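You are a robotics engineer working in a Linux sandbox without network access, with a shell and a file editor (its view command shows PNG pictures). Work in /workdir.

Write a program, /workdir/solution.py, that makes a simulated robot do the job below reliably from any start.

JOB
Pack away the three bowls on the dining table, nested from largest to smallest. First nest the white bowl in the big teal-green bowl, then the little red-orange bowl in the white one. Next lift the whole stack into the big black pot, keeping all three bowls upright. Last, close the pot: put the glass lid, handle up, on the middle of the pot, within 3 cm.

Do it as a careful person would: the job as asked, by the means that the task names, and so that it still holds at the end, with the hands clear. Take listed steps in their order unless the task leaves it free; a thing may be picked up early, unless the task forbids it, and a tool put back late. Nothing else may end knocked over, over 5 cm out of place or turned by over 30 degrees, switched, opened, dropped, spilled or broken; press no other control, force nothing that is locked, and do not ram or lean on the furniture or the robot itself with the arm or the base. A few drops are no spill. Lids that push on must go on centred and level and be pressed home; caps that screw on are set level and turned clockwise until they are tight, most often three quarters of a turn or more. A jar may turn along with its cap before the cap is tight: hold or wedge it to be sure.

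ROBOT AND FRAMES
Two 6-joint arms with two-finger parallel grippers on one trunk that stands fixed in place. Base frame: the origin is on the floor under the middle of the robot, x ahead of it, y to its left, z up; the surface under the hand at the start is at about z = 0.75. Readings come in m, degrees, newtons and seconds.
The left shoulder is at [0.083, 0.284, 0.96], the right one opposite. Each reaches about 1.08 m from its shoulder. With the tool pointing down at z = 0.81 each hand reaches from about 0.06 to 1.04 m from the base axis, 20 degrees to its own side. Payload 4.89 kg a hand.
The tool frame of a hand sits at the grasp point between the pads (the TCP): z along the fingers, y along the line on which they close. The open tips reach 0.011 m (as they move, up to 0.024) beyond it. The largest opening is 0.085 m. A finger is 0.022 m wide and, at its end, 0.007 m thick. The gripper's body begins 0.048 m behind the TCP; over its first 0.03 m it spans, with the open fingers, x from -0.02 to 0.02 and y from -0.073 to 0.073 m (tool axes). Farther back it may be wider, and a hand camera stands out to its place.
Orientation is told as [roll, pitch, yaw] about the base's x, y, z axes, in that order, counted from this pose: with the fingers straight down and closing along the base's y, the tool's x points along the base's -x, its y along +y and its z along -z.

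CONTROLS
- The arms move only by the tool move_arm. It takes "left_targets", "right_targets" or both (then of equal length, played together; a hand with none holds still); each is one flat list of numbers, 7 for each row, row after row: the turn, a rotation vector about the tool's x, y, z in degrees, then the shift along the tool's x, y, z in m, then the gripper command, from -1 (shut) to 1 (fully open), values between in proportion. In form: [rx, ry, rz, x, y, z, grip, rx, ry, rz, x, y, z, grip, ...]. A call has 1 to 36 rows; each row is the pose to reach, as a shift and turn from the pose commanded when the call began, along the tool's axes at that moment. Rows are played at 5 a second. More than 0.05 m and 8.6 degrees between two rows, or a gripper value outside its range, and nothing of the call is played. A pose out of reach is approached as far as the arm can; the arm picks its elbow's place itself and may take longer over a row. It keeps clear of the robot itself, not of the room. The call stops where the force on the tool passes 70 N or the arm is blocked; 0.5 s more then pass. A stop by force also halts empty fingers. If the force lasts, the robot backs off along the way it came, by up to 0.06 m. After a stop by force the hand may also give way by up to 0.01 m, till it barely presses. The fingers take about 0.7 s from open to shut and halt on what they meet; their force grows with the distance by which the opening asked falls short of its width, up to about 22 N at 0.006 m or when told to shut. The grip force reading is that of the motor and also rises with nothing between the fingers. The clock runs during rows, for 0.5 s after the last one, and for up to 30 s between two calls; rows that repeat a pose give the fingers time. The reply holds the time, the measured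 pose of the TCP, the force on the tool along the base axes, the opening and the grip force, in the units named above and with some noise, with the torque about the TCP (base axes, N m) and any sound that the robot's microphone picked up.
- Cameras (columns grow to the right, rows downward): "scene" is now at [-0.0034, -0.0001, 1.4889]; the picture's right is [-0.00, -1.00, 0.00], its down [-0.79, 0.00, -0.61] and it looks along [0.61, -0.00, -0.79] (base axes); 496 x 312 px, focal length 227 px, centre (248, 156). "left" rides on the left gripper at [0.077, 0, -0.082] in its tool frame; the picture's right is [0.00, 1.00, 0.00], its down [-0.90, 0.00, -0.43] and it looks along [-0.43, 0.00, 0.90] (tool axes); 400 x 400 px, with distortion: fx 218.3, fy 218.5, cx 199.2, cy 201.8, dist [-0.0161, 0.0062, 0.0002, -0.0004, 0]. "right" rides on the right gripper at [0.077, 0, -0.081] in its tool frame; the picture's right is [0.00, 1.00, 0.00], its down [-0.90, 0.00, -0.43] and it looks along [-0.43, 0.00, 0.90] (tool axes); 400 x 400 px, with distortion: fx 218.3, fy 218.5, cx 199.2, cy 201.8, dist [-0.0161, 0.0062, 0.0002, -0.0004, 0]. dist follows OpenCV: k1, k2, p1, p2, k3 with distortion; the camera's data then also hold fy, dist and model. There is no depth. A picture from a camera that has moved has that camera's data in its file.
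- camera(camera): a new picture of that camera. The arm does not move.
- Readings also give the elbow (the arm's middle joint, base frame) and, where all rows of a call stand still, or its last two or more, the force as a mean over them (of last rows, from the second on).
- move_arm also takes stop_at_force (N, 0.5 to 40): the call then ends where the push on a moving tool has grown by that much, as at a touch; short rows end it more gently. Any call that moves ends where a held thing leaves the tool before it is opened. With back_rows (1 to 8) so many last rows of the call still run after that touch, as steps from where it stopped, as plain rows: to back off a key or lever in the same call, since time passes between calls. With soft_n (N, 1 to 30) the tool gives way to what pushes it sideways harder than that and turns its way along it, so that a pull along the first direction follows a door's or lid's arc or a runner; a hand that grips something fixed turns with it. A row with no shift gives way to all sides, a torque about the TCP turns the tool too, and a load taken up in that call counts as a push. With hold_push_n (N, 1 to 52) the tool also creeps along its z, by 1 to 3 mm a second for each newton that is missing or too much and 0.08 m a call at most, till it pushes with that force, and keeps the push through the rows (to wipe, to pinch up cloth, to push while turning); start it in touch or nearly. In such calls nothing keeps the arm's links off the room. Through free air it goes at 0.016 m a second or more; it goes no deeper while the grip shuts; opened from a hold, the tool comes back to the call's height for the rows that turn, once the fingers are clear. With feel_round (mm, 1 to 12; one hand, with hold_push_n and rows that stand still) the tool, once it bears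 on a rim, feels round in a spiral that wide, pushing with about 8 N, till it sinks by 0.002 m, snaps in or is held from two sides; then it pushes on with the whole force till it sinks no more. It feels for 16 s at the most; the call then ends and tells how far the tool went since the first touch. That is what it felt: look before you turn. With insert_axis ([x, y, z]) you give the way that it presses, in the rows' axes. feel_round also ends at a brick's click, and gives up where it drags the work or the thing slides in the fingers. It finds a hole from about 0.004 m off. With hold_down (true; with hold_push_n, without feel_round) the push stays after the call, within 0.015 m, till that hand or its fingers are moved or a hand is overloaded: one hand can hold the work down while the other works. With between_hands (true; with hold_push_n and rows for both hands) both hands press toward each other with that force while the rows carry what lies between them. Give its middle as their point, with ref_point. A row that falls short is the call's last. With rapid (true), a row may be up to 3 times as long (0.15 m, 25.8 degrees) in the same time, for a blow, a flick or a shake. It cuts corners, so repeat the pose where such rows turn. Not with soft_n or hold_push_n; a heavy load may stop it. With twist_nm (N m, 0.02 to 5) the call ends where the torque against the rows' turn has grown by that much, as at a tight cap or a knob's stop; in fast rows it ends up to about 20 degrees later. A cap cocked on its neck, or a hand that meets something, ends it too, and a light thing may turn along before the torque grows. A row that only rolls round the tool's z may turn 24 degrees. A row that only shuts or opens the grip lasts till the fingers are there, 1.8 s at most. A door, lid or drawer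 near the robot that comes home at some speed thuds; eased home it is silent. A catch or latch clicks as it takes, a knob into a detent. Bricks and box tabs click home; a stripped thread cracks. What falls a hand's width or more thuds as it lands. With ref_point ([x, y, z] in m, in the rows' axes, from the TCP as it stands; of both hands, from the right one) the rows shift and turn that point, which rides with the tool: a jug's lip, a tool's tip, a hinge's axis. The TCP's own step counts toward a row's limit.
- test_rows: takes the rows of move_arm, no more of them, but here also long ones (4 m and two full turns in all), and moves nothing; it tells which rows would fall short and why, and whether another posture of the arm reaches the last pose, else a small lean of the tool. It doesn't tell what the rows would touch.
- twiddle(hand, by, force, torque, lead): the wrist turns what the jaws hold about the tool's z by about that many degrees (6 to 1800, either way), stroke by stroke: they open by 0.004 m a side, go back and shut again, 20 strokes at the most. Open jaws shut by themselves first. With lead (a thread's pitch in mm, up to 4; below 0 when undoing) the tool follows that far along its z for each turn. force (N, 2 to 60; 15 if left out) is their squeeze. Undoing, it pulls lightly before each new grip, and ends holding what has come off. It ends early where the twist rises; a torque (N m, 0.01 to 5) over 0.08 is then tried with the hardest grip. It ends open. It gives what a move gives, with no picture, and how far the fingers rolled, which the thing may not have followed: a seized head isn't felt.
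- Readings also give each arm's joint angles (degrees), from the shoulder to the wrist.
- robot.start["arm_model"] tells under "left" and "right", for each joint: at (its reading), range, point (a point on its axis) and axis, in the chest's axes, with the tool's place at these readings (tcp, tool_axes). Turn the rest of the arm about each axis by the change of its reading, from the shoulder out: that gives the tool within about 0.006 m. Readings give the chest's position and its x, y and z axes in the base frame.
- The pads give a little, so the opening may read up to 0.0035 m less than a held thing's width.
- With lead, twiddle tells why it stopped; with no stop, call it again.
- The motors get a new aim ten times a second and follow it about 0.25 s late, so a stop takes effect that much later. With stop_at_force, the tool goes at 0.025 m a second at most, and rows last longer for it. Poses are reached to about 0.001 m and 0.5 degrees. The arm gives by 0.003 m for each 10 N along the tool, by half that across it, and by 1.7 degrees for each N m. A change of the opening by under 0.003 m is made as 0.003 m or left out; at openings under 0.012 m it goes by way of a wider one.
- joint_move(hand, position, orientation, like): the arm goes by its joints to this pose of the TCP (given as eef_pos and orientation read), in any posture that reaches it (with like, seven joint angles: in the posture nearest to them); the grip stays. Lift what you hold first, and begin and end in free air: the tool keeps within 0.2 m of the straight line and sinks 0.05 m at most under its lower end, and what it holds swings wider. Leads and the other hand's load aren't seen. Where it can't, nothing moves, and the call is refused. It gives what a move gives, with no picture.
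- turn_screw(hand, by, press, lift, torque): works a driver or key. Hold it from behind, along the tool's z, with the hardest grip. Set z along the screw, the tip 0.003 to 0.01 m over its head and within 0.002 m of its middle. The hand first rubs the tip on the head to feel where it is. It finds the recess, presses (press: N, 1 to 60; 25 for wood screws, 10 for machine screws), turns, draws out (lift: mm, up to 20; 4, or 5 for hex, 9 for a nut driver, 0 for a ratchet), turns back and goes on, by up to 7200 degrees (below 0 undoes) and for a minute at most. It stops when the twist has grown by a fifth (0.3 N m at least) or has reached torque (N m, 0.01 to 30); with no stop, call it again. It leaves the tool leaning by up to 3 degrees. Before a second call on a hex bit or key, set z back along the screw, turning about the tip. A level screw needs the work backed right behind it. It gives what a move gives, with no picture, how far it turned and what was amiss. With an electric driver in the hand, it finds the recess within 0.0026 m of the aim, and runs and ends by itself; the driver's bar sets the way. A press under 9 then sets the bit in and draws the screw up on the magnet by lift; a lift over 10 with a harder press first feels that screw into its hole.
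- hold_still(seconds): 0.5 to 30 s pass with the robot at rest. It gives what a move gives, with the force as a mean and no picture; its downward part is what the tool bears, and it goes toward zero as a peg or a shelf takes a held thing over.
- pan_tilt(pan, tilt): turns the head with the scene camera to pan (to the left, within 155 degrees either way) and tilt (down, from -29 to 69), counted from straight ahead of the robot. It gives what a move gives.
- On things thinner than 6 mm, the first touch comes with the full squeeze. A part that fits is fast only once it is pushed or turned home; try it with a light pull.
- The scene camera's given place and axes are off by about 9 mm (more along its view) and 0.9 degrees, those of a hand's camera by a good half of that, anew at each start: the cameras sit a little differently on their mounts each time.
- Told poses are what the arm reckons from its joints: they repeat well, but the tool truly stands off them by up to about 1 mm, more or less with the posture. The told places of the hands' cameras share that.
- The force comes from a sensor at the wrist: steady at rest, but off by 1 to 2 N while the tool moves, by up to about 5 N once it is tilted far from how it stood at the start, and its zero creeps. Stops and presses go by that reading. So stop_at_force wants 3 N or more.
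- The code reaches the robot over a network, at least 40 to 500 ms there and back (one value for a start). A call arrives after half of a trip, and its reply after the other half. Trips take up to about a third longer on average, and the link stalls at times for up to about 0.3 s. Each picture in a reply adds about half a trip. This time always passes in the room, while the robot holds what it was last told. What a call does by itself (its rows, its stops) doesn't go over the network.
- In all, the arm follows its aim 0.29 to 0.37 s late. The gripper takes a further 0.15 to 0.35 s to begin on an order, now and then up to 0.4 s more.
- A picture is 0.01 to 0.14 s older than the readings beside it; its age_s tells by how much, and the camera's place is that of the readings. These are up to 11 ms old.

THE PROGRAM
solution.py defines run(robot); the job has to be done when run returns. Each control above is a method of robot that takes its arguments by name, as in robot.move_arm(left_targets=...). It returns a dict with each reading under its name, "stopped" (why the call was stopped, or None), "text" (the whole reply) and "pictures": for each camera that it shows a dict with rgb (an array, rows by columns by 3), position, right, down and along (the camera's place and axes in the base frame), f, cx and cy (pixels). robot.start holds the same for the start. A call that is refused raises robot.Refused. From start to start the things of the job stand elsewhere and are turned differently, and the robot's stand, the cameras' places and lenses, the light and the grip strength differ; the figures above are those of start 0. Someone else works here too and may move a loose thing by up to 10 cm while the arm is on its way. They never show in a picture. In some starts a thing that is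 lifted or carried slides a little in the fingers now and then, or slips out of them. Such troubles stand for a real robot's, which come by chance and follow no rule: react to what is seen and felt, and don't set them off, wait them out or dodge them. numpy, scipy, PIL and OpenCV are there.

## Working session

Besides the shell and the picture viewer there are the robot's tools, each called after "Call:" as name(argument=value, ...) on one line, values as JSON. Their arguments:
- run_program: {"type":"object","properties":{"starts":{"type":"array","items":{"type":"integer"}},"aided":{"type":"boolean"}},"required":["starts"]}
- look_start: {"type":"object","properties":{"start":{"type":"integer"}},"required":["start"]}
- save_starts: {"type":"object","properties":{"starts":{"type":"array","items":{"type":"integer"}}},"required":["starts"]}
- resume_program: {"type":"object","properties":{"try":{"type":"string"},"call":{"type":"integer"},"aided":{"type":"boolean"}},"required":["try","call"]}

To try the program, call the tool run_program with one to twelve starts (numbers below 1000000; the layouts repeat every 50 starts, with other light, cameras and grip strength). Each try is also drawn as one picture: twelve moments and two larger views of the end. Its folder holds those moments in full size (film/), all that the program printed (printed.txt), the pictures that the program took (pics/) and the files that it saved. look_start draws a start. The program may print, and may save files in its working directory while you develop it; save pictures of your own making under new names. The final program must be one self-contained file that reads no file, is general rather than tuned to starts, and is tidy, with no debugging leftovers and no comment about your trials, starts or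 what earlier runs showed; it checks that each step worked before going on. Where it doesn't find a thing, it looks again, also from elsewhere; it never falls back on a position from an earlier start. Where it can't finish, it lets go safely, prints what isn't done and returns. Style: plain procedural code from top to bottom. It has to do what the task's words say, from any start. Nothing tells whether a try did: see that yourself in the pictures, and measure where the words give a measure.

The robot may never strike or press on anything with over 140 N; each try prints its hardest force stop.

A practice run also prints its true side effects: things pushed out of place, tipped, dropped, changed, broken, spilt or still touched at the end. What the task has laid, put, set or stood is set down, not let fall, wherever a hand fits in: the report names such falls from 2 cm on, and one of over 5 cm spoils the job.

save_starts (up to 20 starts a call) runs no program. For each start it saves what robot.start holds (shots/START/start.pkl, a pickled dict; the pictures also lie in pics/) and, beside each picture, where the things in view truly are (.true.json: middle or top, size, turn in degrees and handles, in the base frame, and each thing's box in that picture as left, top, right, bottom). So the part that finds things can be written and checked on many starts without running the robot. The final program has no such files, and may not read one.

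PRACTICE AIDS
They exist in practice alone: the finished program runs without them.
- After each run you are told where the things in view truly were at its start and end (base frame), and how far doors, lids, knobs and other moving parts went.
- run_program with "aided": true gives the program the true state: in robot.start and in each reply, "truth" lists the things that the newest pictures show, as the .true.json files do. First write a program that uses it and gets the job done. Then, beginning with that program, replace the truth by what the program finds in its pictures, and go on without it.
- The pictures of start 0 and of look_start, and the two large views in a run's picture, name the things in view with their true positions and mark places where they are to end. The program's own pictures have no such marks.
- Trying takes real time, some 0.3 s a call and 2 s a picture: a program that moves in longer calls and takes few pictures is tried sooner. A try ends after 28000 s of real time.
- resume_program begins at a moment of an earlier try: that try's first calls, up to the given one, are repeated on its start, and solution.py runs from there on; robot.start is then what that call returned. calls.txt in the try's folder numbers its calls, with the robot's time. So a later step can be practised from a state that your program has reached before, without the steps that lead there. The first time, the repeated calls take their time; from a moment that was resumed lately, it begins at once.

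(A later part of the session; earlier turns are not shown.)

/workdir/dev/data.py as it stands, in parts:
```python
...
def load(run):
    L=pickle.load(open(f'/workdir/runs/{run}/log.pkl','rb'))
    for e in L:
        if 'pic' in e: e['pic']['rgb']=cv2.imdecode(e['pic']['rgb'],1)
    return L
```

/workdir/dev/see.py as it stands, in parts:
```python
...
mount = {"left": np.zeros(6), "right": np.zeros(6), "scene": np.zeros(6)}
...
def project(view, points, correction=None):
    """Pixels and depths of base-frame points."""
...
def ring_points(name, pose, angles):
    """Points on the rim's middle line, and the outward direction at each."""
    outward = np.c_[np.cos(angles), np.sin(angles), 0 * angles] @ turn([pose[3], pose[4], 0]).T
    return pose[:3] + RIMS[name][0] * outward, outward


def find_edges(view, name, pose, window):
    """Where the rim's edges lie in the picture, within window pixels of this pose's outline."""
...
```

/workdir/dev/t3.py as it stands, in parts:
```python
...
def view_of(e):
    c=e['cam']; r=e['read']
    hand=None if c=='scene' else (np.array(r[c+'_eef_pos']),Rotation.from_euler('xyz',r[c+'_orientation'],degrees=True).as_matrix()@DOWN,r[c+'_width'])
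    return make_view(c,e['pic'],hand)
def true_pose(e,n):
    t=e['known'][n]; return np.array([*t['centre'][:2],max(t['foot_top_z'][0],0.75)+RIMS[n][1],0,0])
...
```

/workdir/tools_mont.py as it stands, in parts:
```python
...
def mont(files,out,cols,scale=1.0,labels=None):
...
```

```bash
cd /workdir; ls; ls dev runs; cat dev/see.py
```

```text
dev
pics
runs
shots
solution.py
start0
tab.py
tools_mont.py
v
dev:
data.py
e1.py
e2.py
e3.py
e4.py
e5.py
lib0.py
mounts.pkl
see.py
t1.py
t2.py
t3.py
t4.py

runs:
002_start0
003_start0
004_start0
005_start0
006_start1
006_start10
006_start14
006_start4
import cv2
import numpy as np
from scipy.ndimage import map_coordinates
from scipy.optimize import least_squares
from scipy.signal import fftconvolve
from scipy.spatial.transform import Rotation

TABLE = 0.75
UP = np.array([0.0, 0.0, 1.0])

# Every rim is a ring of round section: radius of its middle line, height of that
# line over the thing's foot, and half its thickness.
RIMS = {
    "teal": (0.1032, 0.0892, 0.002),
    "white": (0.0732, 0.0632, 0.002),
    "red": (0.048, 0.0415, 0.002),
    "pot": (0.123, 0.128, 0.0034),
    "lid": (0.1255, 0.0034, 0.0037),
}
BOWLS = ("teal", "white", "red")
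WALL_SLOPE = 14.0

mount = {"left": np.zeros(6), "right": np.zeros(6), "scene": np.zeros(6)}


def turn(vector):
    return Rotation.from_rotvec(vector).as_matrix()


def project(view, points, correction=None):
    """Pixels and depths of base-frame points."""
    fix = mount[view["name"]] if correction is None else correction
    local = ((points - view["position"]) @ view["axes"] - fix[:3]) @ turn(fix[3:])
    depth = local[..., 2]
    flat = np.clip(local[..., :2] / np.maximum(depth, 1e-3)[..., None], -3, 3)
    x, y = flat[..., 0], flat[..., 1]
    k1, k2, p1, p2, k3 = view["dist"]
    r2 = x * x + y * y
    gain = 1 + r2 * (k1 + r2 * (k2 + r2 * k3))
    u = x * gain + 2 * p1 * x * y + p2 * (r2 + 2 * x * x)
    v = y * gain + 2 * p2 * x * y + p1 * (r2 + 2 * y * y)
    return np.stack([u, v], -1) * view["focal"] + view["centre"], depth


def finger_blocks(opening):
    """Corner points, in the tool frame, of convex blocks that cover the gripper."""
    tip, half = 0.024 - 0.013 * (opening / 0.085) ** 2.5, opening / 2
    blocks = [[(x, y, z) for x in (-0.02, 0.02) for y in (-0.04, 0.04) for z in (-0.07, -0.048)]]
    for side in (-1, 1):
        blocks.append([(x, side * y, z) for x in (-0.012, 0.012)
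                       for y in (half, half + 0.013) for z in (tip - 0.045, tip)])
        blocks.append([(x, side * y, z) for x in (-0.02, 0.02)
                       for y, z in ((half, tip - 0.044), (half + 0.03, tip - 0.044), (0.005, -0.07), (0.075, -0.07))])
    return [np.array(block) for block in blocks]


def make_view(name, picture, hand=None):
    """A picture with its camera model and a mask of what the own fingers leave clear."""
    view = {
        "name": name,
        "rgb": cv2.GaussianBlur(picture["rgb"].astype(np.float32), (0, 0), 0.7),
        "position": np.array(picture["position"], float),
        "axes": np.array([picture["right"], picture["down"], picture["along"]], float).T,
        "focal": np.array([picture["f"], picture.get("fy", picture["f"])], float),
        "centre": np.array([picture["cx"], picture["cy"]], float),
        "dist": picture.get("dist", np.zeros(5)),
    }
    hidden = np.ones(view["rgb"].shape[:2], np.uint8)
    hidden[1:-1, 1:-1] = 0
    if hand is not None:
        position, axes, opening = hand
        for block in finger_blocks(opening):
            pixels = project(view, position + block @ axes.T)[0]
            cv2.fillConvexPoly(hidden, cv2.convexHull(pixels.astype(np.int32)), 1)
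    view["clear"] = 1.0 - cv2.dilate(hidden, np.ones((7, 7), np.uint8)).astype(np.float32)
    view["light"] = cv2.GaussianBlur(view["rgb"].mean(2), (0, 0), 8) + 30
    return view


def sample(image, pixels):
    return map_coordinates(image, [pixels[..., 1], pixels[..., 0]], order=1, mode="constant")


def shade(view, name):
    """An image that is high on this thing's rim and low beside it."""
    r, g, b = np.moveaxis(view["rgb"], 2, 0)
    value = {"teal": g - r, "red": r - g}.get(name, np.minimum(np.minimum(r, g), b))
    return value / view["light"]


def tint(view, name):
    """An image that is 1 where the colour suits the inside of this thing."""
    r, g, b = np.moveaxis(view["rgb"], 2, 0) + 5
    top = view["rgb"].max(2)
    grey = top - view["rgb"].min(2) < 0.3 * top + 5
    return {
        "teal": (g > 1.2 * r) & (g > 0.95 * b),
        "red": (r > 1.7 * g) & (g > 0.95 * b),
        "white": grey & (top > 70),
        "pot": top < 70,
        "lid": grey & (top > 45),
    }[name].astype(np.float32)


def rim_sides(name):
    """The edges of a rim that show well: 1 is the outer one, -1 the inner one."""
    return (1,) if name in BOWLS else (1, -1)


def search(views, name, pose, span):
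    """Likely places of the rim in the plane of this pose, each with its share of fitting colour."""
    radius, _, tube = RIMS[name]
    cell = max(0.002, span / 150)
    tilt = turn([pose[3], pose[4], 0])
    reach, ring = int(span / cell), int((radius + 0.012) / cell)
    steps = np.arange(-reach - ring, reach + ring + 1) * cell
    plane = pose[:3] + steps[:, None, None] * tilt[:, 0] + steps[None, :, None] * tilt[:, 1]
    kx, ky = np.mgrid[-ring:ring + 1, -ring:ring + 1] * cell
    kr = np.hypot(kx, ky) + 1e-9
    inside = ((kr > 0.6 * radius) & (kr < 0.95 * radius)).astype(float)
    edges, colour, seen = 0, 0, 1e-3
    for view in views:
        pixels, depth = project(view, plane)
        clear = sample(view["clear"], pixels) * (depth > 0.02)
        dv, du = np.gradient(shade(view, name))
        du, dv = sample(du, pixels), sample(dv, pixels)
        along = [np.gradient(pixels, axis=axis) for axis in (0, 1)]
        gx, gy = [du * step[..., 0] + dv * step[..., 1] for step in along]
        strength = np.hypot(du, dv)
        weight = clear * strength ** 2 / (strength ** 2 + 0.04 ** 2) / (np.hypot(gx, gy) + 1e-9)
        blur = max(cell, np.linalg.norm(view["position"] - pose[:3]) / view["focal"][0])
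        for side in rim_sides(name):
            band = np.exp(-0.5 * ((kr - radius - side * max(tube, blur * (name not in BOWLS))) / cell) ** 2)
            band *= side / band.sum() / len(rim_sides(name))
            edges = edges + (fftconvolve(gx * weight, band * kx / kr, "valid")
                             + fftconvolve(gy * weight, band * ky / kr, "valid"))
        colour = colour + fftconvolve(sample(tint(view, name), pixels) * clear, inside, "valid")
        seen = seen + fftconvolve(clear, inside, "valid")
    colour = np.clip(colour / seen, 0, 1)
    score = edges * (0.2 + 0.8 * colour)
    best, apart, places = score.max(), int(0.6 * radius / cell), []
    while len(places) < 4 and score.max() > max(0.02, 0.4 * best):
        i, j = np.unravel_index(score.argmax(), score.shape)
        places.append((np.r_[plane[i + ring, j + ring], pose[3:]], colour[i, j]))
        score[max(0, i - apart):i + apart + 1, max(0, j - apart):j + apart + 1] = 0
    return places


def ring_points(name, pose, angles):
    """Points on the rim's middle line, and the outward direction at each."""
    outward = np.c_[np.cos(angles), np.sin(angles), 0 * angles] @ turn([pose[3], pose[4], 0]).T
    return pose[:3] + RIMS[name][0] * outward, outward


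def find_edges(view, name, pose, window):
    """Where the rim's edges lie in the picture, within window pixels of this pose's outline."""
    angles = np.linspace(0, 2 * np.pi, 120, endpoint=False)
    points, outward = ring_points(name, pose, angles)
    pixels, depth = project(view, points)
    tangent = project(view, ring_points(name, pose, angles + 0.01)[0])[0] - pixels
    tangent /= np.linalg.norm(tangent, axis=1, keepdims=True) + 1e-9
    normal = tangent[:, ::-1] * [1, -1]
    normal *= np.sign(np.sum(normal * (project(view, points + 0.002 * outward)[0] - pixels), 1))[:, None]
    usable = depth > 0.02
    if name in BOWLS:
        # Where the outer wall shows, the bowl's outline isn't its rim.
        wall = outward - np.tan(np.radians(WALL_SLOPE)) * turn([pose[3], pose[4], 0])[:, 2]
        usable &= np.sum(wall * (view["position"] - points), 1) < 0.02 * depth
    offsets = np.arange(-window - 1, window + 1.25, 0.5)
    image, found, expected = shade(view, name), [], 0
    for side in rim_sides(name):
        base = pixels + normal * (side * RIMS[name][2] * view["focal"][0] / np.maximum(depth, 0.02))[:, None]
        line = base[:, None] + offsets[None, :, None] * normal[:, None]
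        strips = [sample(image, line + shift * tangent[:, None]) for shift in (-1, 0, 1)]
        profile = sum(strips) / 3
        slope = side * (profile[:, :-2] - profile[:, 2:]) * (sample(view["clear"], line[:, 1:-1]) > 0.5)
        best = np.clip((slope * (1 - 0.4 * (offsets[1:-1] / window) ** 2)).argmax(1), 1, slope.shape[1] - 2)
        a, b, c = (slope[np.arange(len(best)), best + k] for k in (-1, 0, 1))
        offset = offsets[best + 1] + 0.25 * (a - c) / np.minimum(a - 2 * b + c, -1e-9)
        shown = usable & (sample(view["clear"], base) > 0.5)
        sideways = np.abs(strips[2] - strips[0])[np.arange(len(best)), best + 1] / 2
        good = shown & (b > 0.015) & (b >= a) & (b >= c) & (sideways < 0.4 * b)
        expected += shown.sum()
        found.append(np.c_[angles, base + offset[:, None] * normal, normal, np.full(len(angles), side)][good])
    return np.vstack(found), expected


def misfit(view, name, pose, edges, correction=None):
    """Distances in pixels from the found edges to the outline of the rim at this pose."""
    pixels, depth = project(view, ring_points(name, pose, edges[:, 0])[0], correction)
    thickness = edges[:, 5] * RIMS[name][2] * view["focal"][0] / np.maximum(depth, 0.02)
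    return np.sum((edges[:, 1:3] - pixels) * edges[:, 3:5], 1) - thickness


def refine(views, name, pose, expected, slack):
    """Fits the pose (x, y, z, two tilts) to the rim's edges.

    slack tells how far height and tilt may be off. Returns the pose, the share of
    the outline in view that fits, and how many whole rims that amounts to.
    """
    start, spread = np.r_[pose[:2], expected[2:]], np.array([0.05, 0.05, slack[0], slack[1], slack[1]])
    for window in (7, 4, 2.5):
        found = [find_edges(view, name, pose, window) for view in views]

        def errors(trial):
            return np.concatenate([misfit(view, name, trial, edges) for view, (edges, _) in zip(views, found)])

        def cost(trial):
            error, scale = errors(trial), window / 4
            return np.r_[np.sign(error) * scale * np.sqrt(np.log1p((error / scale) ** 2)), 2 * (trial - start) / spread]

        pose = least_squares(cost, pose, x_scale=[0.002, 0.002, 0.002, 0.02, 0.02], max_nfev=12).x
    fitting = np.sum(np.abs(errors(pose)) < 1.2)
    return pose, fitting / max(1, sum(count for _, count in found)), fitting / 120 / len(rim_sides(name))


def best_fit(views, name, pose, span, slack):
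    fits = []
    for rise in (0,) if slack[0] < 0.004 else (-slack[0], 0, slack[0]):
        for place, colour in search(views, name, pose + [0, 0, rise, 0, 0], span):
            fit, share, amount = refine(views, name, place, pose, slack)
            fits.append((share * min(amount, 0.5) * (0.3 + 0.7 * colour), fit, share, amount, colour))
    return sorted(fits, key=lambda f: -f[0])


def fit_mount(views, name, poses):
    """Finds how a hand's camera truly sits from several views of one rim that stood still."""
    hand = views[0]["name"]
    edges = [find_edges(view, name, pose, 2.5)[0] for view, pose in zip(views, poses)]
    middle = np.mean(poses, 0)
    spread = np.r_[[0.004] * 3, [0.008] * 3]

    def errors(trial):
        pose = np.r_[trial[6:], TABLE + RIMS[name][1], 0, 0]
        return np.concatenate([misfit(view, name, pose, found, trial[:6]) for view, found in zip(views, edges)])

    trial = np.r_[mount[hand], middle[:2]]
    for loss in ("linear", "cauchy"):
        trial = least_squares(lambda x: np.r_[errors(x), x[:6] / spread], trial, x_scale=0.003, loss=loss, f_scale=1.5).x
    return trial[:6], np.median(np.abs(errors(trial)))


def handle_heading(views, pose):
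    """Direction in degrees of the lid's handle, and how clearly it shows."""
    reach = np.r_[[-0.037] * 4, np.linspace(-0.03, 0.03, 15), [0.037] * 4]
    height = np.r_[np.linspace(0.028, 0.046, 4), [0.056] * 15, np.linspace(0.046, 0.028, 4)]
    headings = np.arange(0, 180, 1.5)
    ways = np.c_[np.cos(np.radians(headings)), np.sin(np.radians(headings)), 0 * headings]
    points = pose[:3] + ways[:, None] * reach[:, None] + height[:, None] * UP
    score = 0
    for view in views:
        pixels, depth = project(view, points)
        normal = np.gradient(pixels, axis=1)[..., ::-1] * [1, -1]
        normal /= np.linalg.norm(normal, axis=2, keepdims=True) + 1e-9
        slopes = [np.gradient(view["rgb"][..., k] / view["light"]) for k in (0, 2)]
        for side in (-1, 1):
            contrast = []
            for half in (0.006, 0.0075, 0.009):
                edge = pixels + normal * (side * half * view["focal"][0] / depth)[..., None]
                across = sum(np.abs(sample(du, edge) * normal[..., 0] + sample(dv, edge) * normal[..., 1]) for dv, du in slopes)
                contrast.append(across * sample(view["clear"], edge))
            contrast = np.max(contrast, 0)
            score = score + np.mean(contrast / (contrast + 0.08), 1) / 2 / len(views)
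    return headings[score.argmax()], score
```

```bash
cd /workdir; cat dev/lib0.py; cat dev/e5.py; cat dev/t3.py; cat dev/t4.py; cat dev/data.py; cat tools_mont.py
```

```text
import numpy as np, cv2, pickle, time
from scipy.spatial.transform import Rotation as Rot
np.set_printoptions(precision=4, suppress=True, linewidth=200)
DOWN=np.diag([-1.,1,-1])
S={}
def rpy(r,p,y): return Rot.from_euler('xyz',[r,p,y],degrees=True).as_matrix()@DOWN
def pose(h,r=None):
    r=r or S['r']; return np.array(r[h+'_eef_pos']), rpy(*r[h+'_orientation'])
def init(robot):
    S['robot']=robot; S['r']=robot.start; S['cmd']={h:pose(h) for h in('left','right')}; S['g']={'left':1.,'right':1.}
def show(h,tag=''):
    r=S['r']; print(f"{tag:14s} t={r['clock']:.1f} {h} p={r[h+'_eef_pos']} o={r[h+'_orientation']} F={r[h+'_ft_force']} T={r[h+'_wrist_torque']} w={r[h+'_width']} gf={r[h+'_grip_force']} stop={r['stopped']} pics={list(r.get('pictures',{}))}")
def rows_to(h,p,R,g,step,turn,n=None):
    p0,R0=S['cmd'][h]
    d=R0.T@(np.array(p)-p0); rv=Rot.from_matrix(R0.T@R).as_rotvec(degrees=True)
    n=n or int(max(1,np.ceil(np.linalg.norm(d)/step),np.ceil(np.linalg.norm(rv)/turn)))
    return [[*(rv*k/n),*(d*k/n),g] for k in range(1,n+1)]
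def go(h,p=None,R=None,g=None,step=0.04,turn=8,hold=0,tag='',**kw):
    p=S['cmd'][h][0] if p is None else np.array(p,float); R=S['cmd'][h][1] if R is None else R
    g=S['g'][h] if g is None else g
    rows=rows_to(h,p,R,g,step,turn)
    if len(rows)+hold>36: rows=rows_to(h,p,R,g,step,turn,36-hold)
    rows+=[rows[-1]]*hold
    r=S['robot'].move_arm(**{h+'_targets':[float(x) for x in np.ravel(rows)]},**kw)
    S['r']=r; S['g'][h]=g
    S['cmd'][h]=pose(h) if r['stopped'] else (p,R)
    if np.linalg.norm(pose(h)[0]-p)>0.01: S['cmd'][h]=pose(h)
    show(h,tag); return r
def grip_of(w): return float(np.clip(2*w/0.085-1,-1,1))
def snap(c,name=None):
    r=S['robot'].camera(camera=c); p=r['pictures'][c]
    if name: pickle.dump((p,{k:v for k,v in r.items() if k!='pictures'},S['r'].get('text')),open(name+'.pkl','wb')); cv2.imwrite(name+'.png',p['rgb'][...,::-1])
    return r
def truth(r=None):
    r=r or S['robot'].start
    return {t['name']:t for t in r['truth'] if 'centre' in t}
def rim_pose(c,r,zrim,az,lean,depth,sgn):
    u=np.array([np.cos(np.radians(az)),np.sin(np.radians(az)),0]); ez=np.array([0,0,1.]); a=np.radians(lean)
    z=-(np.cos(a)*ez+np.sin(a)*u); y=sgn*(np.cos(a)*u-np.sin(a)*ez); x=np.cross(y,z)
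    P=np.array([c[0],c[1],zrim])+r*u
    return P+(depth-0.024)*z, np.c_[x,y,z]
def cam_pose(cam,yaw,pitch=-64.5):
    R=Rot.from_euler('z',yaw,degrees=True).as_matrix()@rpy(0,pitch,0)
    return np.array(cam)-R@np.array([0.077,0,-0.081]),R
def still(h,tag='still',t=1.0):
    r=S['robot'].hold_still(seconds=t); S['r']=r; show(h,tag); print('      mean',r[h+'_mean force']); return r
def tell(names=('soup bowl','snack bowl','salsa bowl','stock pot','pot lid'),cam='scene',name=None):
    r=snap(cam,name); T=truth(r)
    for n in names:
        if n in T: t=T[n]; print('      TRUE',n,t['centre'],'yaw',t['yaw'],'tilt',t['tilt'],t['foot_top_z'])
    return T
def go2(pl=None,Rl=None,pr=None,Rr=None,g=None,step=0.04,turn=8,hold=0,tag='',**kw):
    tg={'left':(pl,Rl),'right':(pr,Rr)}; n=1
    for h in tg:
        p,R=tg[h]; tg[h]=(S['cmd'][h][0] if p is None else np.array(p,float),S['cmd'][h][1] if R is None else R)
        if g is not None: S['g'][h]=g
        n=max(n,len(rows_to(h,*tg[h],S['g'][h],step,turn)))
    n=min(n,36-hold); a={}
    for h in tg:
        rows=rows_to(h,*tg[h],S['g'][h],step,turn,n); rows+=[rows[-1]]*hold
        a[h+'_targets']=[float(x) for x in np.ravel(rows)]
    r=S['robot'].move_arm(**a,**kw); S['r']=r
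    for h in tg:
        S['cmd'][h]=pose(h) if r['stopped'] or np.linalg.norm(pose(h)[0]-tg[h][0])>0.01 else tg[h]
        show(h,tag)
    return r
def resume(robot):
    S['robot']=robot; r=robot.hold_still(seconds=0.5); S['r']=r
    S['cmd']={h:pose(h) for h in('left','right')}; S['g']={h:grip_of(r[h+'_width']) for h in('left','right')}
NAMES={'white':'soup bowl','teal':'snack bowl','red':'salsa bowl','pot':'stock pot','lid':'pot lid'}
RZ={'white':(0.075,0.065),'teal':(0.105,0.091),'red':(0.05,0.043),'pot':(0.125,0.132),'lid':(0.128,0.008)}
W={}; LOG=[]
Z=lambda v:np.array([0,0,v])
def shot(cams,tag):
    for c in cams:
        r=S['robot'].camera(camera=c); p=dict(r['pictures'][c]); p['rgb']=cv2.imencode('.png',p['rgb'])[1]
        T=truth(r)
        for k,n in NAMES.items():
            if n in T:
                if k in W and np.linalg.norm(np.array(T[n]['centre'])-W[k]['centre'])>0.0015 or k in W and abs(T[n]['tilt']-W[k]['tilt'])>1: print('      CHANGE',tag,k,T[n]['centre'],'yaw',T[n]['yaw'],'tilt',T[n]['tilt'],T[n]['foot_top_z'])
                W[k]=T[n]
        LOG.append(dict(cam=c,tag=tag,pic=p,truth={k:T[n] for k,n in NAMES.items() if n in T},known=dict(W),read={k:v for k,v in S['r'].items() if k not in('pictures','truth','text')}))
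def xy(k): return np.array([*W[k]['centre'][:2],0])
def top(k): return W[k]['foot_top_z'][1] if k!='lid' else W[k]['foot_top_z'][0]+0.008
def view(k,yaw=0,H=None):
    H=H or max(0.2,2.3*RZ[k][0]); return xy(k)+Z(top(k)+H-0.081),rpy(0,0,yaw)
def watch(k,az):
    u=np.array([np.cos(np.radians(az)),np.sin(np.radians(az)),0])
    return xy(k)+u*(RZ[k][0]+0.12)+Z(top(k)+0.2),rpy(0,-10,az+180)
def nest(k,into,depth,zf):
    for attempt in range(3):
        go('left',*view(k),g=grip_of(0.03),hold=1); shot(['left'],k+'_view')
        for _ in range(3):
            c=xy(k); p,R=rim_pose(c,RZ[k][0]-0.0025,top(k),90,14,depth,1)
            go('left',p-0.06*R[:,2],R,hold=1); shot(['left'],k+'_pre')
            if np.linalg.norm(c-xy(k))<0.004: break
        go('left',p,step=0.015,hold=1,tag='down'); shot(['left'],k+'_down')
        go('left',g=-1,tag='shut')
        r=go('left',p+Z(0.03),step=0.01,hold=2,tag='lift'); shot(['left','right'],k+'_lift')
        if r['left_width']>0.001:
            r=go('left',p+Z(0.115),step=0.025,tag='up')
        if r['left_width']>0.001:
            for _ in range(3):
                t=xy(into); q,Rq=rim_pose(t-[0,0.005,0],RZ[k][0]-0.0025,0.75+zf+RZ[k][1],90,10,depth,1)
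                r=go('left',q+Z(0.115-zf),Rq,step=0.025,hold=2,tag='over'); shot(['left','right'],k+'_over')
                if np.linalg.norm(t-xy(into))<0.004: break
        if r['left_width']>0.001:
            r=go('left',q+Z(0.02),step=0.02,hold=2,tag='near'); shot(['left','right'],k+'_near')
            go('left',q-Z(0.008),step=0.003,stop_at_force=4,tag='set'); shot(['left'],k+'_set')
            go('left',g=grip_of(r['left_width']+0.009),tag='open'); p,R=S['cmd']['left']
            go('left',p-0.05*R[:,2],step=0.015,tag='out')
        go('left',*view('teal'),g=grip_of(0.03),hold=1); shot(['left','right','scene'],k+'_check')
        if np.linalg.norm(xy(k)-xy(into))<0.03: return True
        if W[k]['tilt']>20: return False
def stack():
    R=rpy(0,0,0); d=0.016; e=np.array([0,0.0992,0]); zt=0.841-d+0.024
    two=lambda c,**k: go2(c+e,R,c-e,R,**k)
    for attempt in range(2):
        for _ in range(3):
            c=xy('teal'); two(c+Z(zt+0.075),g=grip_of(0.028),hold=1); shot(['left','right'],'teal_pre')
            if np.linalg.norm(c-xy('teal'))<0.003: break
        two(c+Z(zt),step=0.015,hold=1,tag='down'); shot(['left','right'],'teal_down')
        go2(g=-1,tag='shut')
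        ok=lambda r:min(r['left_width'],r['right_width'])>0.002 and not r['stopped']
        r=two(c+Z(zt+0.025),step=0.008,hold=2,tag='lift'); shot(['left','right'],'teal_lift')
        if ok(r): r=two(c+Z(zt+0.152),step=0.02,hold=1,tag='up'); shot(['left','right'],'teal_up')
        if ok(r):
            for _ in range(3):
                t=xy('pot'); r=two(t+Z(zt+0.152),step=0.025,hold=2,tag='over'); shot(['left','right'],'teal_over')
                if np.linalg.norm(t-xy('pot'))<0.003: break
        if ok(r): r=two(t+Z(0.882+0.024+0.012),step=0.015,hold=2,tag='near'); shot(['left','right'],'teal_near')
        if ok(r):
            r=two(t+Z(0.86),step=0.004,stop_at_force=5,tag='set'); shot(['left','right'],'teal_set')
            go2(g=grip_of(max(r['left_width'],r['right_width'])+0.005),tag='open')
        else: go2(g=grip_of(0.025),tag='open')
        go2(S['cmd']['left'][0]+Z(0.06),None,S['cmd']['right'][0]+Z(0.06),None,step=0.015,hold=1,tag='out'); shot(['left','right'],'teal_out')
        if np.linalg.norm(xy('teal')-xy('pot'))<0.03: return True
        if W['teal']['tilt']>10: return False
def lid():
    pl,Rl=watch('pot',130)
    go2(S['cmd']['left'][0]+[-0.05,0.1,0.1],None,S['cmd']['right'][0]+[-0.05,-0.1,0.1],None,g=1)
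    go2(pl,Rl,*view('lid'),hold=1); shot(['left','right','scene'],'lid_view')
    for attempt in range(2):
        for _ in range(3):
            c=xy('lid'); yaw=(W['lid']['yaw']-15+90)%180-90+15; R=rpy(0,-20,yaw); p=c+Z(0.793)-0.023*R[:,2]
            go('right',p+Z(0.07),R,g=grip_of(0.045),hold=1); shot(['right'],'lid_pre')
            if np.linalg.norm(c-xy('lid'))<0.004: break
        go('right',p,step=0.015,hold=1,tag='down'); shot(['right'],'lid_down')
        go('right',g=-1,tag='shut')
        r=go('right',p+Z(0.03),step=0.01,hold=2,tag='lift'); shot(['right'],'lid_lift')
        if r['right_width']>0.002: r=go('right',p+Z(0.16),step=0.025,tag='up')
        if r['right_width']>0.002:
            for _ in range(3):
                t=xy('pot'); R=rpy(0,-20,35); q=t+Z(0.793+0.132)-0.023*R[:,2]
                r=go('right',q+Z(0.028),R,step=0.025,turn=6,hold=2,tag='over'); shot(['left','right'],'lid_over')
                if np.linalg.norm(t-xy('pot'))<0.004: break
        if r['right_width']>0.002:
            go('right',q-Z(0.02),step=0.003,stop_at_force=5,tag='set'); shot(['left'],'lid_set')
        go('right',g=grip_of(0.045),tag='open')
        go('right',S['cmd']['right'][0]+[-0.03,-0.02,0.1],step=0.025,hold=1,tag='out'); shot(['left','right','scene'],'lid_out')
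        if np.linalg.norm(xy('lid')-xy('pot'))<0.03 or W['lid']['tilt']>20: break
    go2(None,None,[0.5,-0.25,1.15],rpy(0,0,0)); go('left',xy('pot')+[-0.06,0,1.07],rpy(0,0,0),hold=1); shot(['left'],'lid_check')
def run(robot):
    init(robot)
    for k,n in NAMES.items(): W[k]=truth()[n]
    try:
        print(robot.test_rows(right_targets=[0,0,0,0.05,0,0,1])['text'])
        go2(*view('white',-80,0.25),*view('lid',-70,0.33),hold=1); shot(['left','right','scene'],'cal0')
        go2(*view('white',80,0.25),*view('lid',90,0.33),turn=8.5,hold=1); shot(['left','right'],'cal1')
        go2(*view('white',0,0.2),*view('lid',10,0.27),hold=1); shot(['left','right'],'cal2')
        go('right',*watch('teal',-90),hold=1); shot(['right'],'watch')
        nest('white','teal',0.02,0.007) and nest('red','white',0.016,0.014) and stack() and lid()
    finally:
        pickle.dump(LOG,open('log.pkl','wb'))
# joint fit of rim models and mounts against truth
import sys; sys.path.insert(0,'/workdir/dev')
from data import *
import see
from see import *
np.set_printoptions(precision=2,suppress=True,linewidth=200)
DOWN=np.diag([-1.,1,-1])
def view_of(e):
    c=e['cam']; r=e['read']
    hand=None if c=='scene' else (np.array(r[c+'_eef_pos']),Rotation.from_euler('xyz',r[c+'_orientation'],degrees=True).as_matrix()@DOWN,r[c+'_width'])
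    return make_view(c,e['pic'],hand)
def true_pose(e,n):
    t=e['known'][n]; return np.array([*t['centre'][:2],max(t['foot_top_z'][0],0.75)+RIMS[n][1],0,0])
USE={'cal0':{'left':['white','teal'],'right':['lid']},'cal1':{'left':['white'],'right':['lid']},'cal2':{'left':['white'],'right':['lid']},'watch':{'right':['teal']},
 'white_view':{'left':['white']},'white_pre':{'left':['white']},'white_down':{'left':['white']},'white_over':{'left':['teal']},'white_check':{'left':['teal','white'],'right':['teal']},'red_view':{'left':['red']},'red_pre':{'left':['red']},
 'red_check':{'left':['teal','white','red']},'teal_pre':{'left':['teal','white','red'],'right':['teal','white','red']},'teal_down':{'left':['teal'],'right':['teal']},'teal_over':{'left':['pot'],'right':['pot']},'teal_near':{'left':['pot'],'right':['pot']},
 'teal_out':{'left':['pot','teal'],'right':['pot','teal']},'lid_view':{'left':['pot'],'right':['lid']},'lid_pre':{'right':['lid']}}
if __name__=='__main__':
  runs=sys.argv[1:]; obs=[]; M={}
  for ri,run in enumerate(runs):
    L=load(run)
    for c in ('left','right'):
        mount[c][:]=0; O=[]
        for e in L:
            if e['cam']==c:
                for n in USE.get(e['tag'],{}).get(c,[]): O.append([view_of(e),n,true_pose(e,n),None,e['tag']])
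        for o in O:
            F=best_fit([o[0]],o[1],o[2],0.02,(0.004,0.02)); o[3]=find_edges(o[0],o[1],F[0][1] if F else o[2],2.5)[0]
        for it in range(2):
            mount[c][:]=least_squares(lambda m:np.concatenate([misfit(v,n,p,ed,m) for v,n,p,ed,_ in O]),mount[c],loss='cauchy',f_scale=1.0,x_scale=0.003).x
            for o in O: o[3]=find_edges(o[0],o[1],o[2],3)[0]
        M[run,c]=mount[c].copy(); obs+=[(run,c,*o) for o in O]
  keys=list(M); names=list(RIMS); R0=dict(RIMS)
  def res(x):
    for i,n in enumerate(names): RIMS[n]=(R0[n][0]+x[3*i],R0[n][1]+x[3*i+1],R0[n][2]+(x[3*i+2] if n not in BOWLS else 0))
    out=[]
    for run,c,v,n,p,ed,_ in obs:
        k=15+6*keys.index((run,c)); out.append(misfit(v,n,p+[0,0,x[3*names.index(n)+1],0,0],ed,x[k:k+6]))
    return out
  x=np.r_[np.zeros(15),np.concatenate([M[k] for k in keys])]
  x=least_squares(lambda x:np.r_[np.concatenate(res(x)),x[:15]/0.002],x,loss='cauchy',f_scale=0.7,x_scale=0.003,max_nfev=20).x
  out=res(x); print({n:np.round(RIMS[n],4).tolist() for n in names})
  for i,k in enumerate(keys): m=x[15+6*i:21+6*i]; print(k,m[:3]*1000,np.degrees(m[3:]))
  pickle.dump({k:x[15+6*i:21+6*i] for i,k in enumerate(keys)},open('/workdir/dev/mounts.pkl','wb'))
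  for n in names:
    r=np.concatenate([o for o,b in zip(out,obs) if b[3]==n]); print(n,len(r),'median abs',np.median(np.abs(r)).round(2),'in 1.2:',np.mean(np.abs(r)<1.2).round(2))
import sys; sys.path.insert(0,'/workdir/dev')
from t3 import *
import time
MT=pickle.load(open('/workdir/dev/mounts.pkl','rb'))
CASES=[('white_view','white',['left']),('white_pre','white',['left']),('white_down','white',['left']),('white_over','teal',['left']),('white_over','teal',['right']),('white_over','teal',['left','right']),('white_check','white',['left']),('red_view','red',['left']),('red_pre','red',['left']),('red_down','red',['left']),('red_over','white',['left','right']),('red_over','teal',['left','right']),('red_check','red',['left']),('red_check','white',['left']),('red_check','teal',['left']),
('teal_pre','teal',['left','right']),('teal_down','teal',['left','right']),('teal_over','pot',['left','right']),('teal_near','pot',['left','right']),('teal_out','teal',['left','right']),('teal_out','pot',['left','right']),('lid_view','pot',['left']),('lid_view','lid',['right']),('lid_pre','lid',['right']),('lid_down','lid',['right']),('lid_over','pot',['left']),('lid_out','lid',['right']),('lid_out','lid',['left']),('lid_check','lid',['left'])]
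rows={c[0]+' '+c[1]+' '+''.join(x[0] for x in c[2]):'' for c in CASES}
for run in sys.argv[1:]:
    L=load(run)
    for c,n in (('left','white'),('right','lid')):
        mount[c][:]=0
        E=[e for e in L if e['cam']==c and e['tag'].startswith('cal')]; V=[view_of(e) for e in E]
        P=[best_fit([v],n,true_pose(e,n),0.06,(0.008,0.02))[0][1] for v,e in zip(V,E)]
        m,med=fit_mount(V,n,P); mount[c][:]=m; d=m-MT.get((run,c),0*m)
        print(run,c,'mount diff',d[:3]*1000,np.degrees(d[3:]),'med',round(med,2))
    s=''
    for e in L:
        if e['cam']=='right' and e['tag'] in('cal0','cal1','cal2','lid_view','lid_pre','lid_down'):
            h,sc=handle_heading([view_of(e)],true_pose(e,'lid')); far=np.abs((np.arange(0,180,1.5)-h+90)%180-90)>20
            s+=f" {(h-e['known']['lid']['yaw']+90)%180-90:.0f}({sc.max():.2f}/{sc[far].max():.2f})"
    print('  handle',s)
    for tag,n,cams in CASES:
        E=[[e for e in L if e['tag']==tag and e['cam']==c][-1] for c in cams]; V=[view_of(e) for e in E]; tp=true_pose(E[-1],n)
        F=best_fit(V,n,tp+[0.011,-0.023,0,0,0],0.13,(0.001,0.005))
        k=tag+' '+n+' '+''.join(x[0] for x in cams)
        if not F: rows[k]+=' | none'+' '*32; continue
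        sc,q,share,amt,col=F[0]; e=(q-tp)*1000; s2=max([f[0] for f in F if np.linalg.norm(f[1][:2]-q[:2])>0.01]+[0])
        rows[k]+=f" |{e[0]:5.1f}{e[1]:5.1f} {sc:.2f}/{s2:.2f} f{share:.2f} a{amt:.2f} c{col:.1f}"
for k,v in rows.items(): print(f'{k:20s}',v)
import pickle,cv2,numpy as np,glob,json,sys
sys.path.insert(0,'/workdir')
from tools_mont import mont
def load(run):
    L=pickle.load(open(f'/workdir/runs/{run}/log.pkl','rb'))
    for e in L:
        if 'pic' in e: e['pic']['rgb']=cv2.imdecode(e['pic']['rgb'],1)
    return L
import sys,cv2,numpy as np
def mont(files,out,cols,scale=1.0,labels=None):
    ims=[cv2.imread(f) if isinstance(f,str) else f for f in files]
    ims=[cv2.resize(i,None,fx=scale,fy=scale,interpolation=cv2.INTER_CUBIC if scale>1 else cv2.INTER_AREA) for i in ims]
    h=max(i.shape[0] for i in ims);w=max(i.shape[1] for i in ims)
    rows=(len(ims)+cols-1)//cols
    M=np.zeros((rows*h,cols*w,3),np.uint8)
    for k,i in enumerate(ims):
        y,x=k//cols*h,k%cols*w
        M[y:y+i.shape[0],x:x+i.shape[1]]=i
        if labels: cv2.putText(M,str(labels[k]),(x+3,y+14),0,0.5,(0,255,255),1,cv2.LINE_AA)
    cv2.imwrite(out,M)
```

```bash
cd /workdir; cat > dev/t5.py <<'EOF'
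import sys; sys.path.insert(0,'/workdir/dev')
from t3 import *
MT=pickle.load(open('/workdir/dev/mounts.pkl','rb'))
run=sys.argv[1]; L=load(run)
for c in('left','right'): mount[c][:]=MT[run,c]
ims=[];lab=[]
for tag,c in [t.split(':') for t in sys.argv[2:]]:
    e=[e for e in L if e['tag']==tag and e['cam']==c][-1]; v=view_of(e); tp=true_pose(e,'pot')
    im=cv2.resize(e['pic']['rgb'][...,::-1],None,fx=2,fy=2,interpolation=cv2.INTER_CUBIC).copy()
    im=(255*(im/255.)**0.6).astype(np.uint8)
    ed,_=find_edges(v,'pot',tp,4)
    for x in ed: cv2.circle(im,(int(x[1]*2+.5),int(x[2]*2+.5)),1,(0,0,255) if x[5]>0 else (0,255,0),-1)
    px=project(v,ring_points('pot',tp,np.linspace(0,6.283,24))[0])[0]
    for x in px: cv2.circle(im,(int(x[0]*2+.5),int(x[1]*2+.5)),2,(255,0,0),-1)
    ims.append(im); lab.append(tag+' '+c)
mont(ims,'v/a.png',2,1,lab)
EOF
python3 dev/t5.py 006_start1 teal_over:left teal_out:right lid_view:left teal_pre:left
```

```text
(no output)
```

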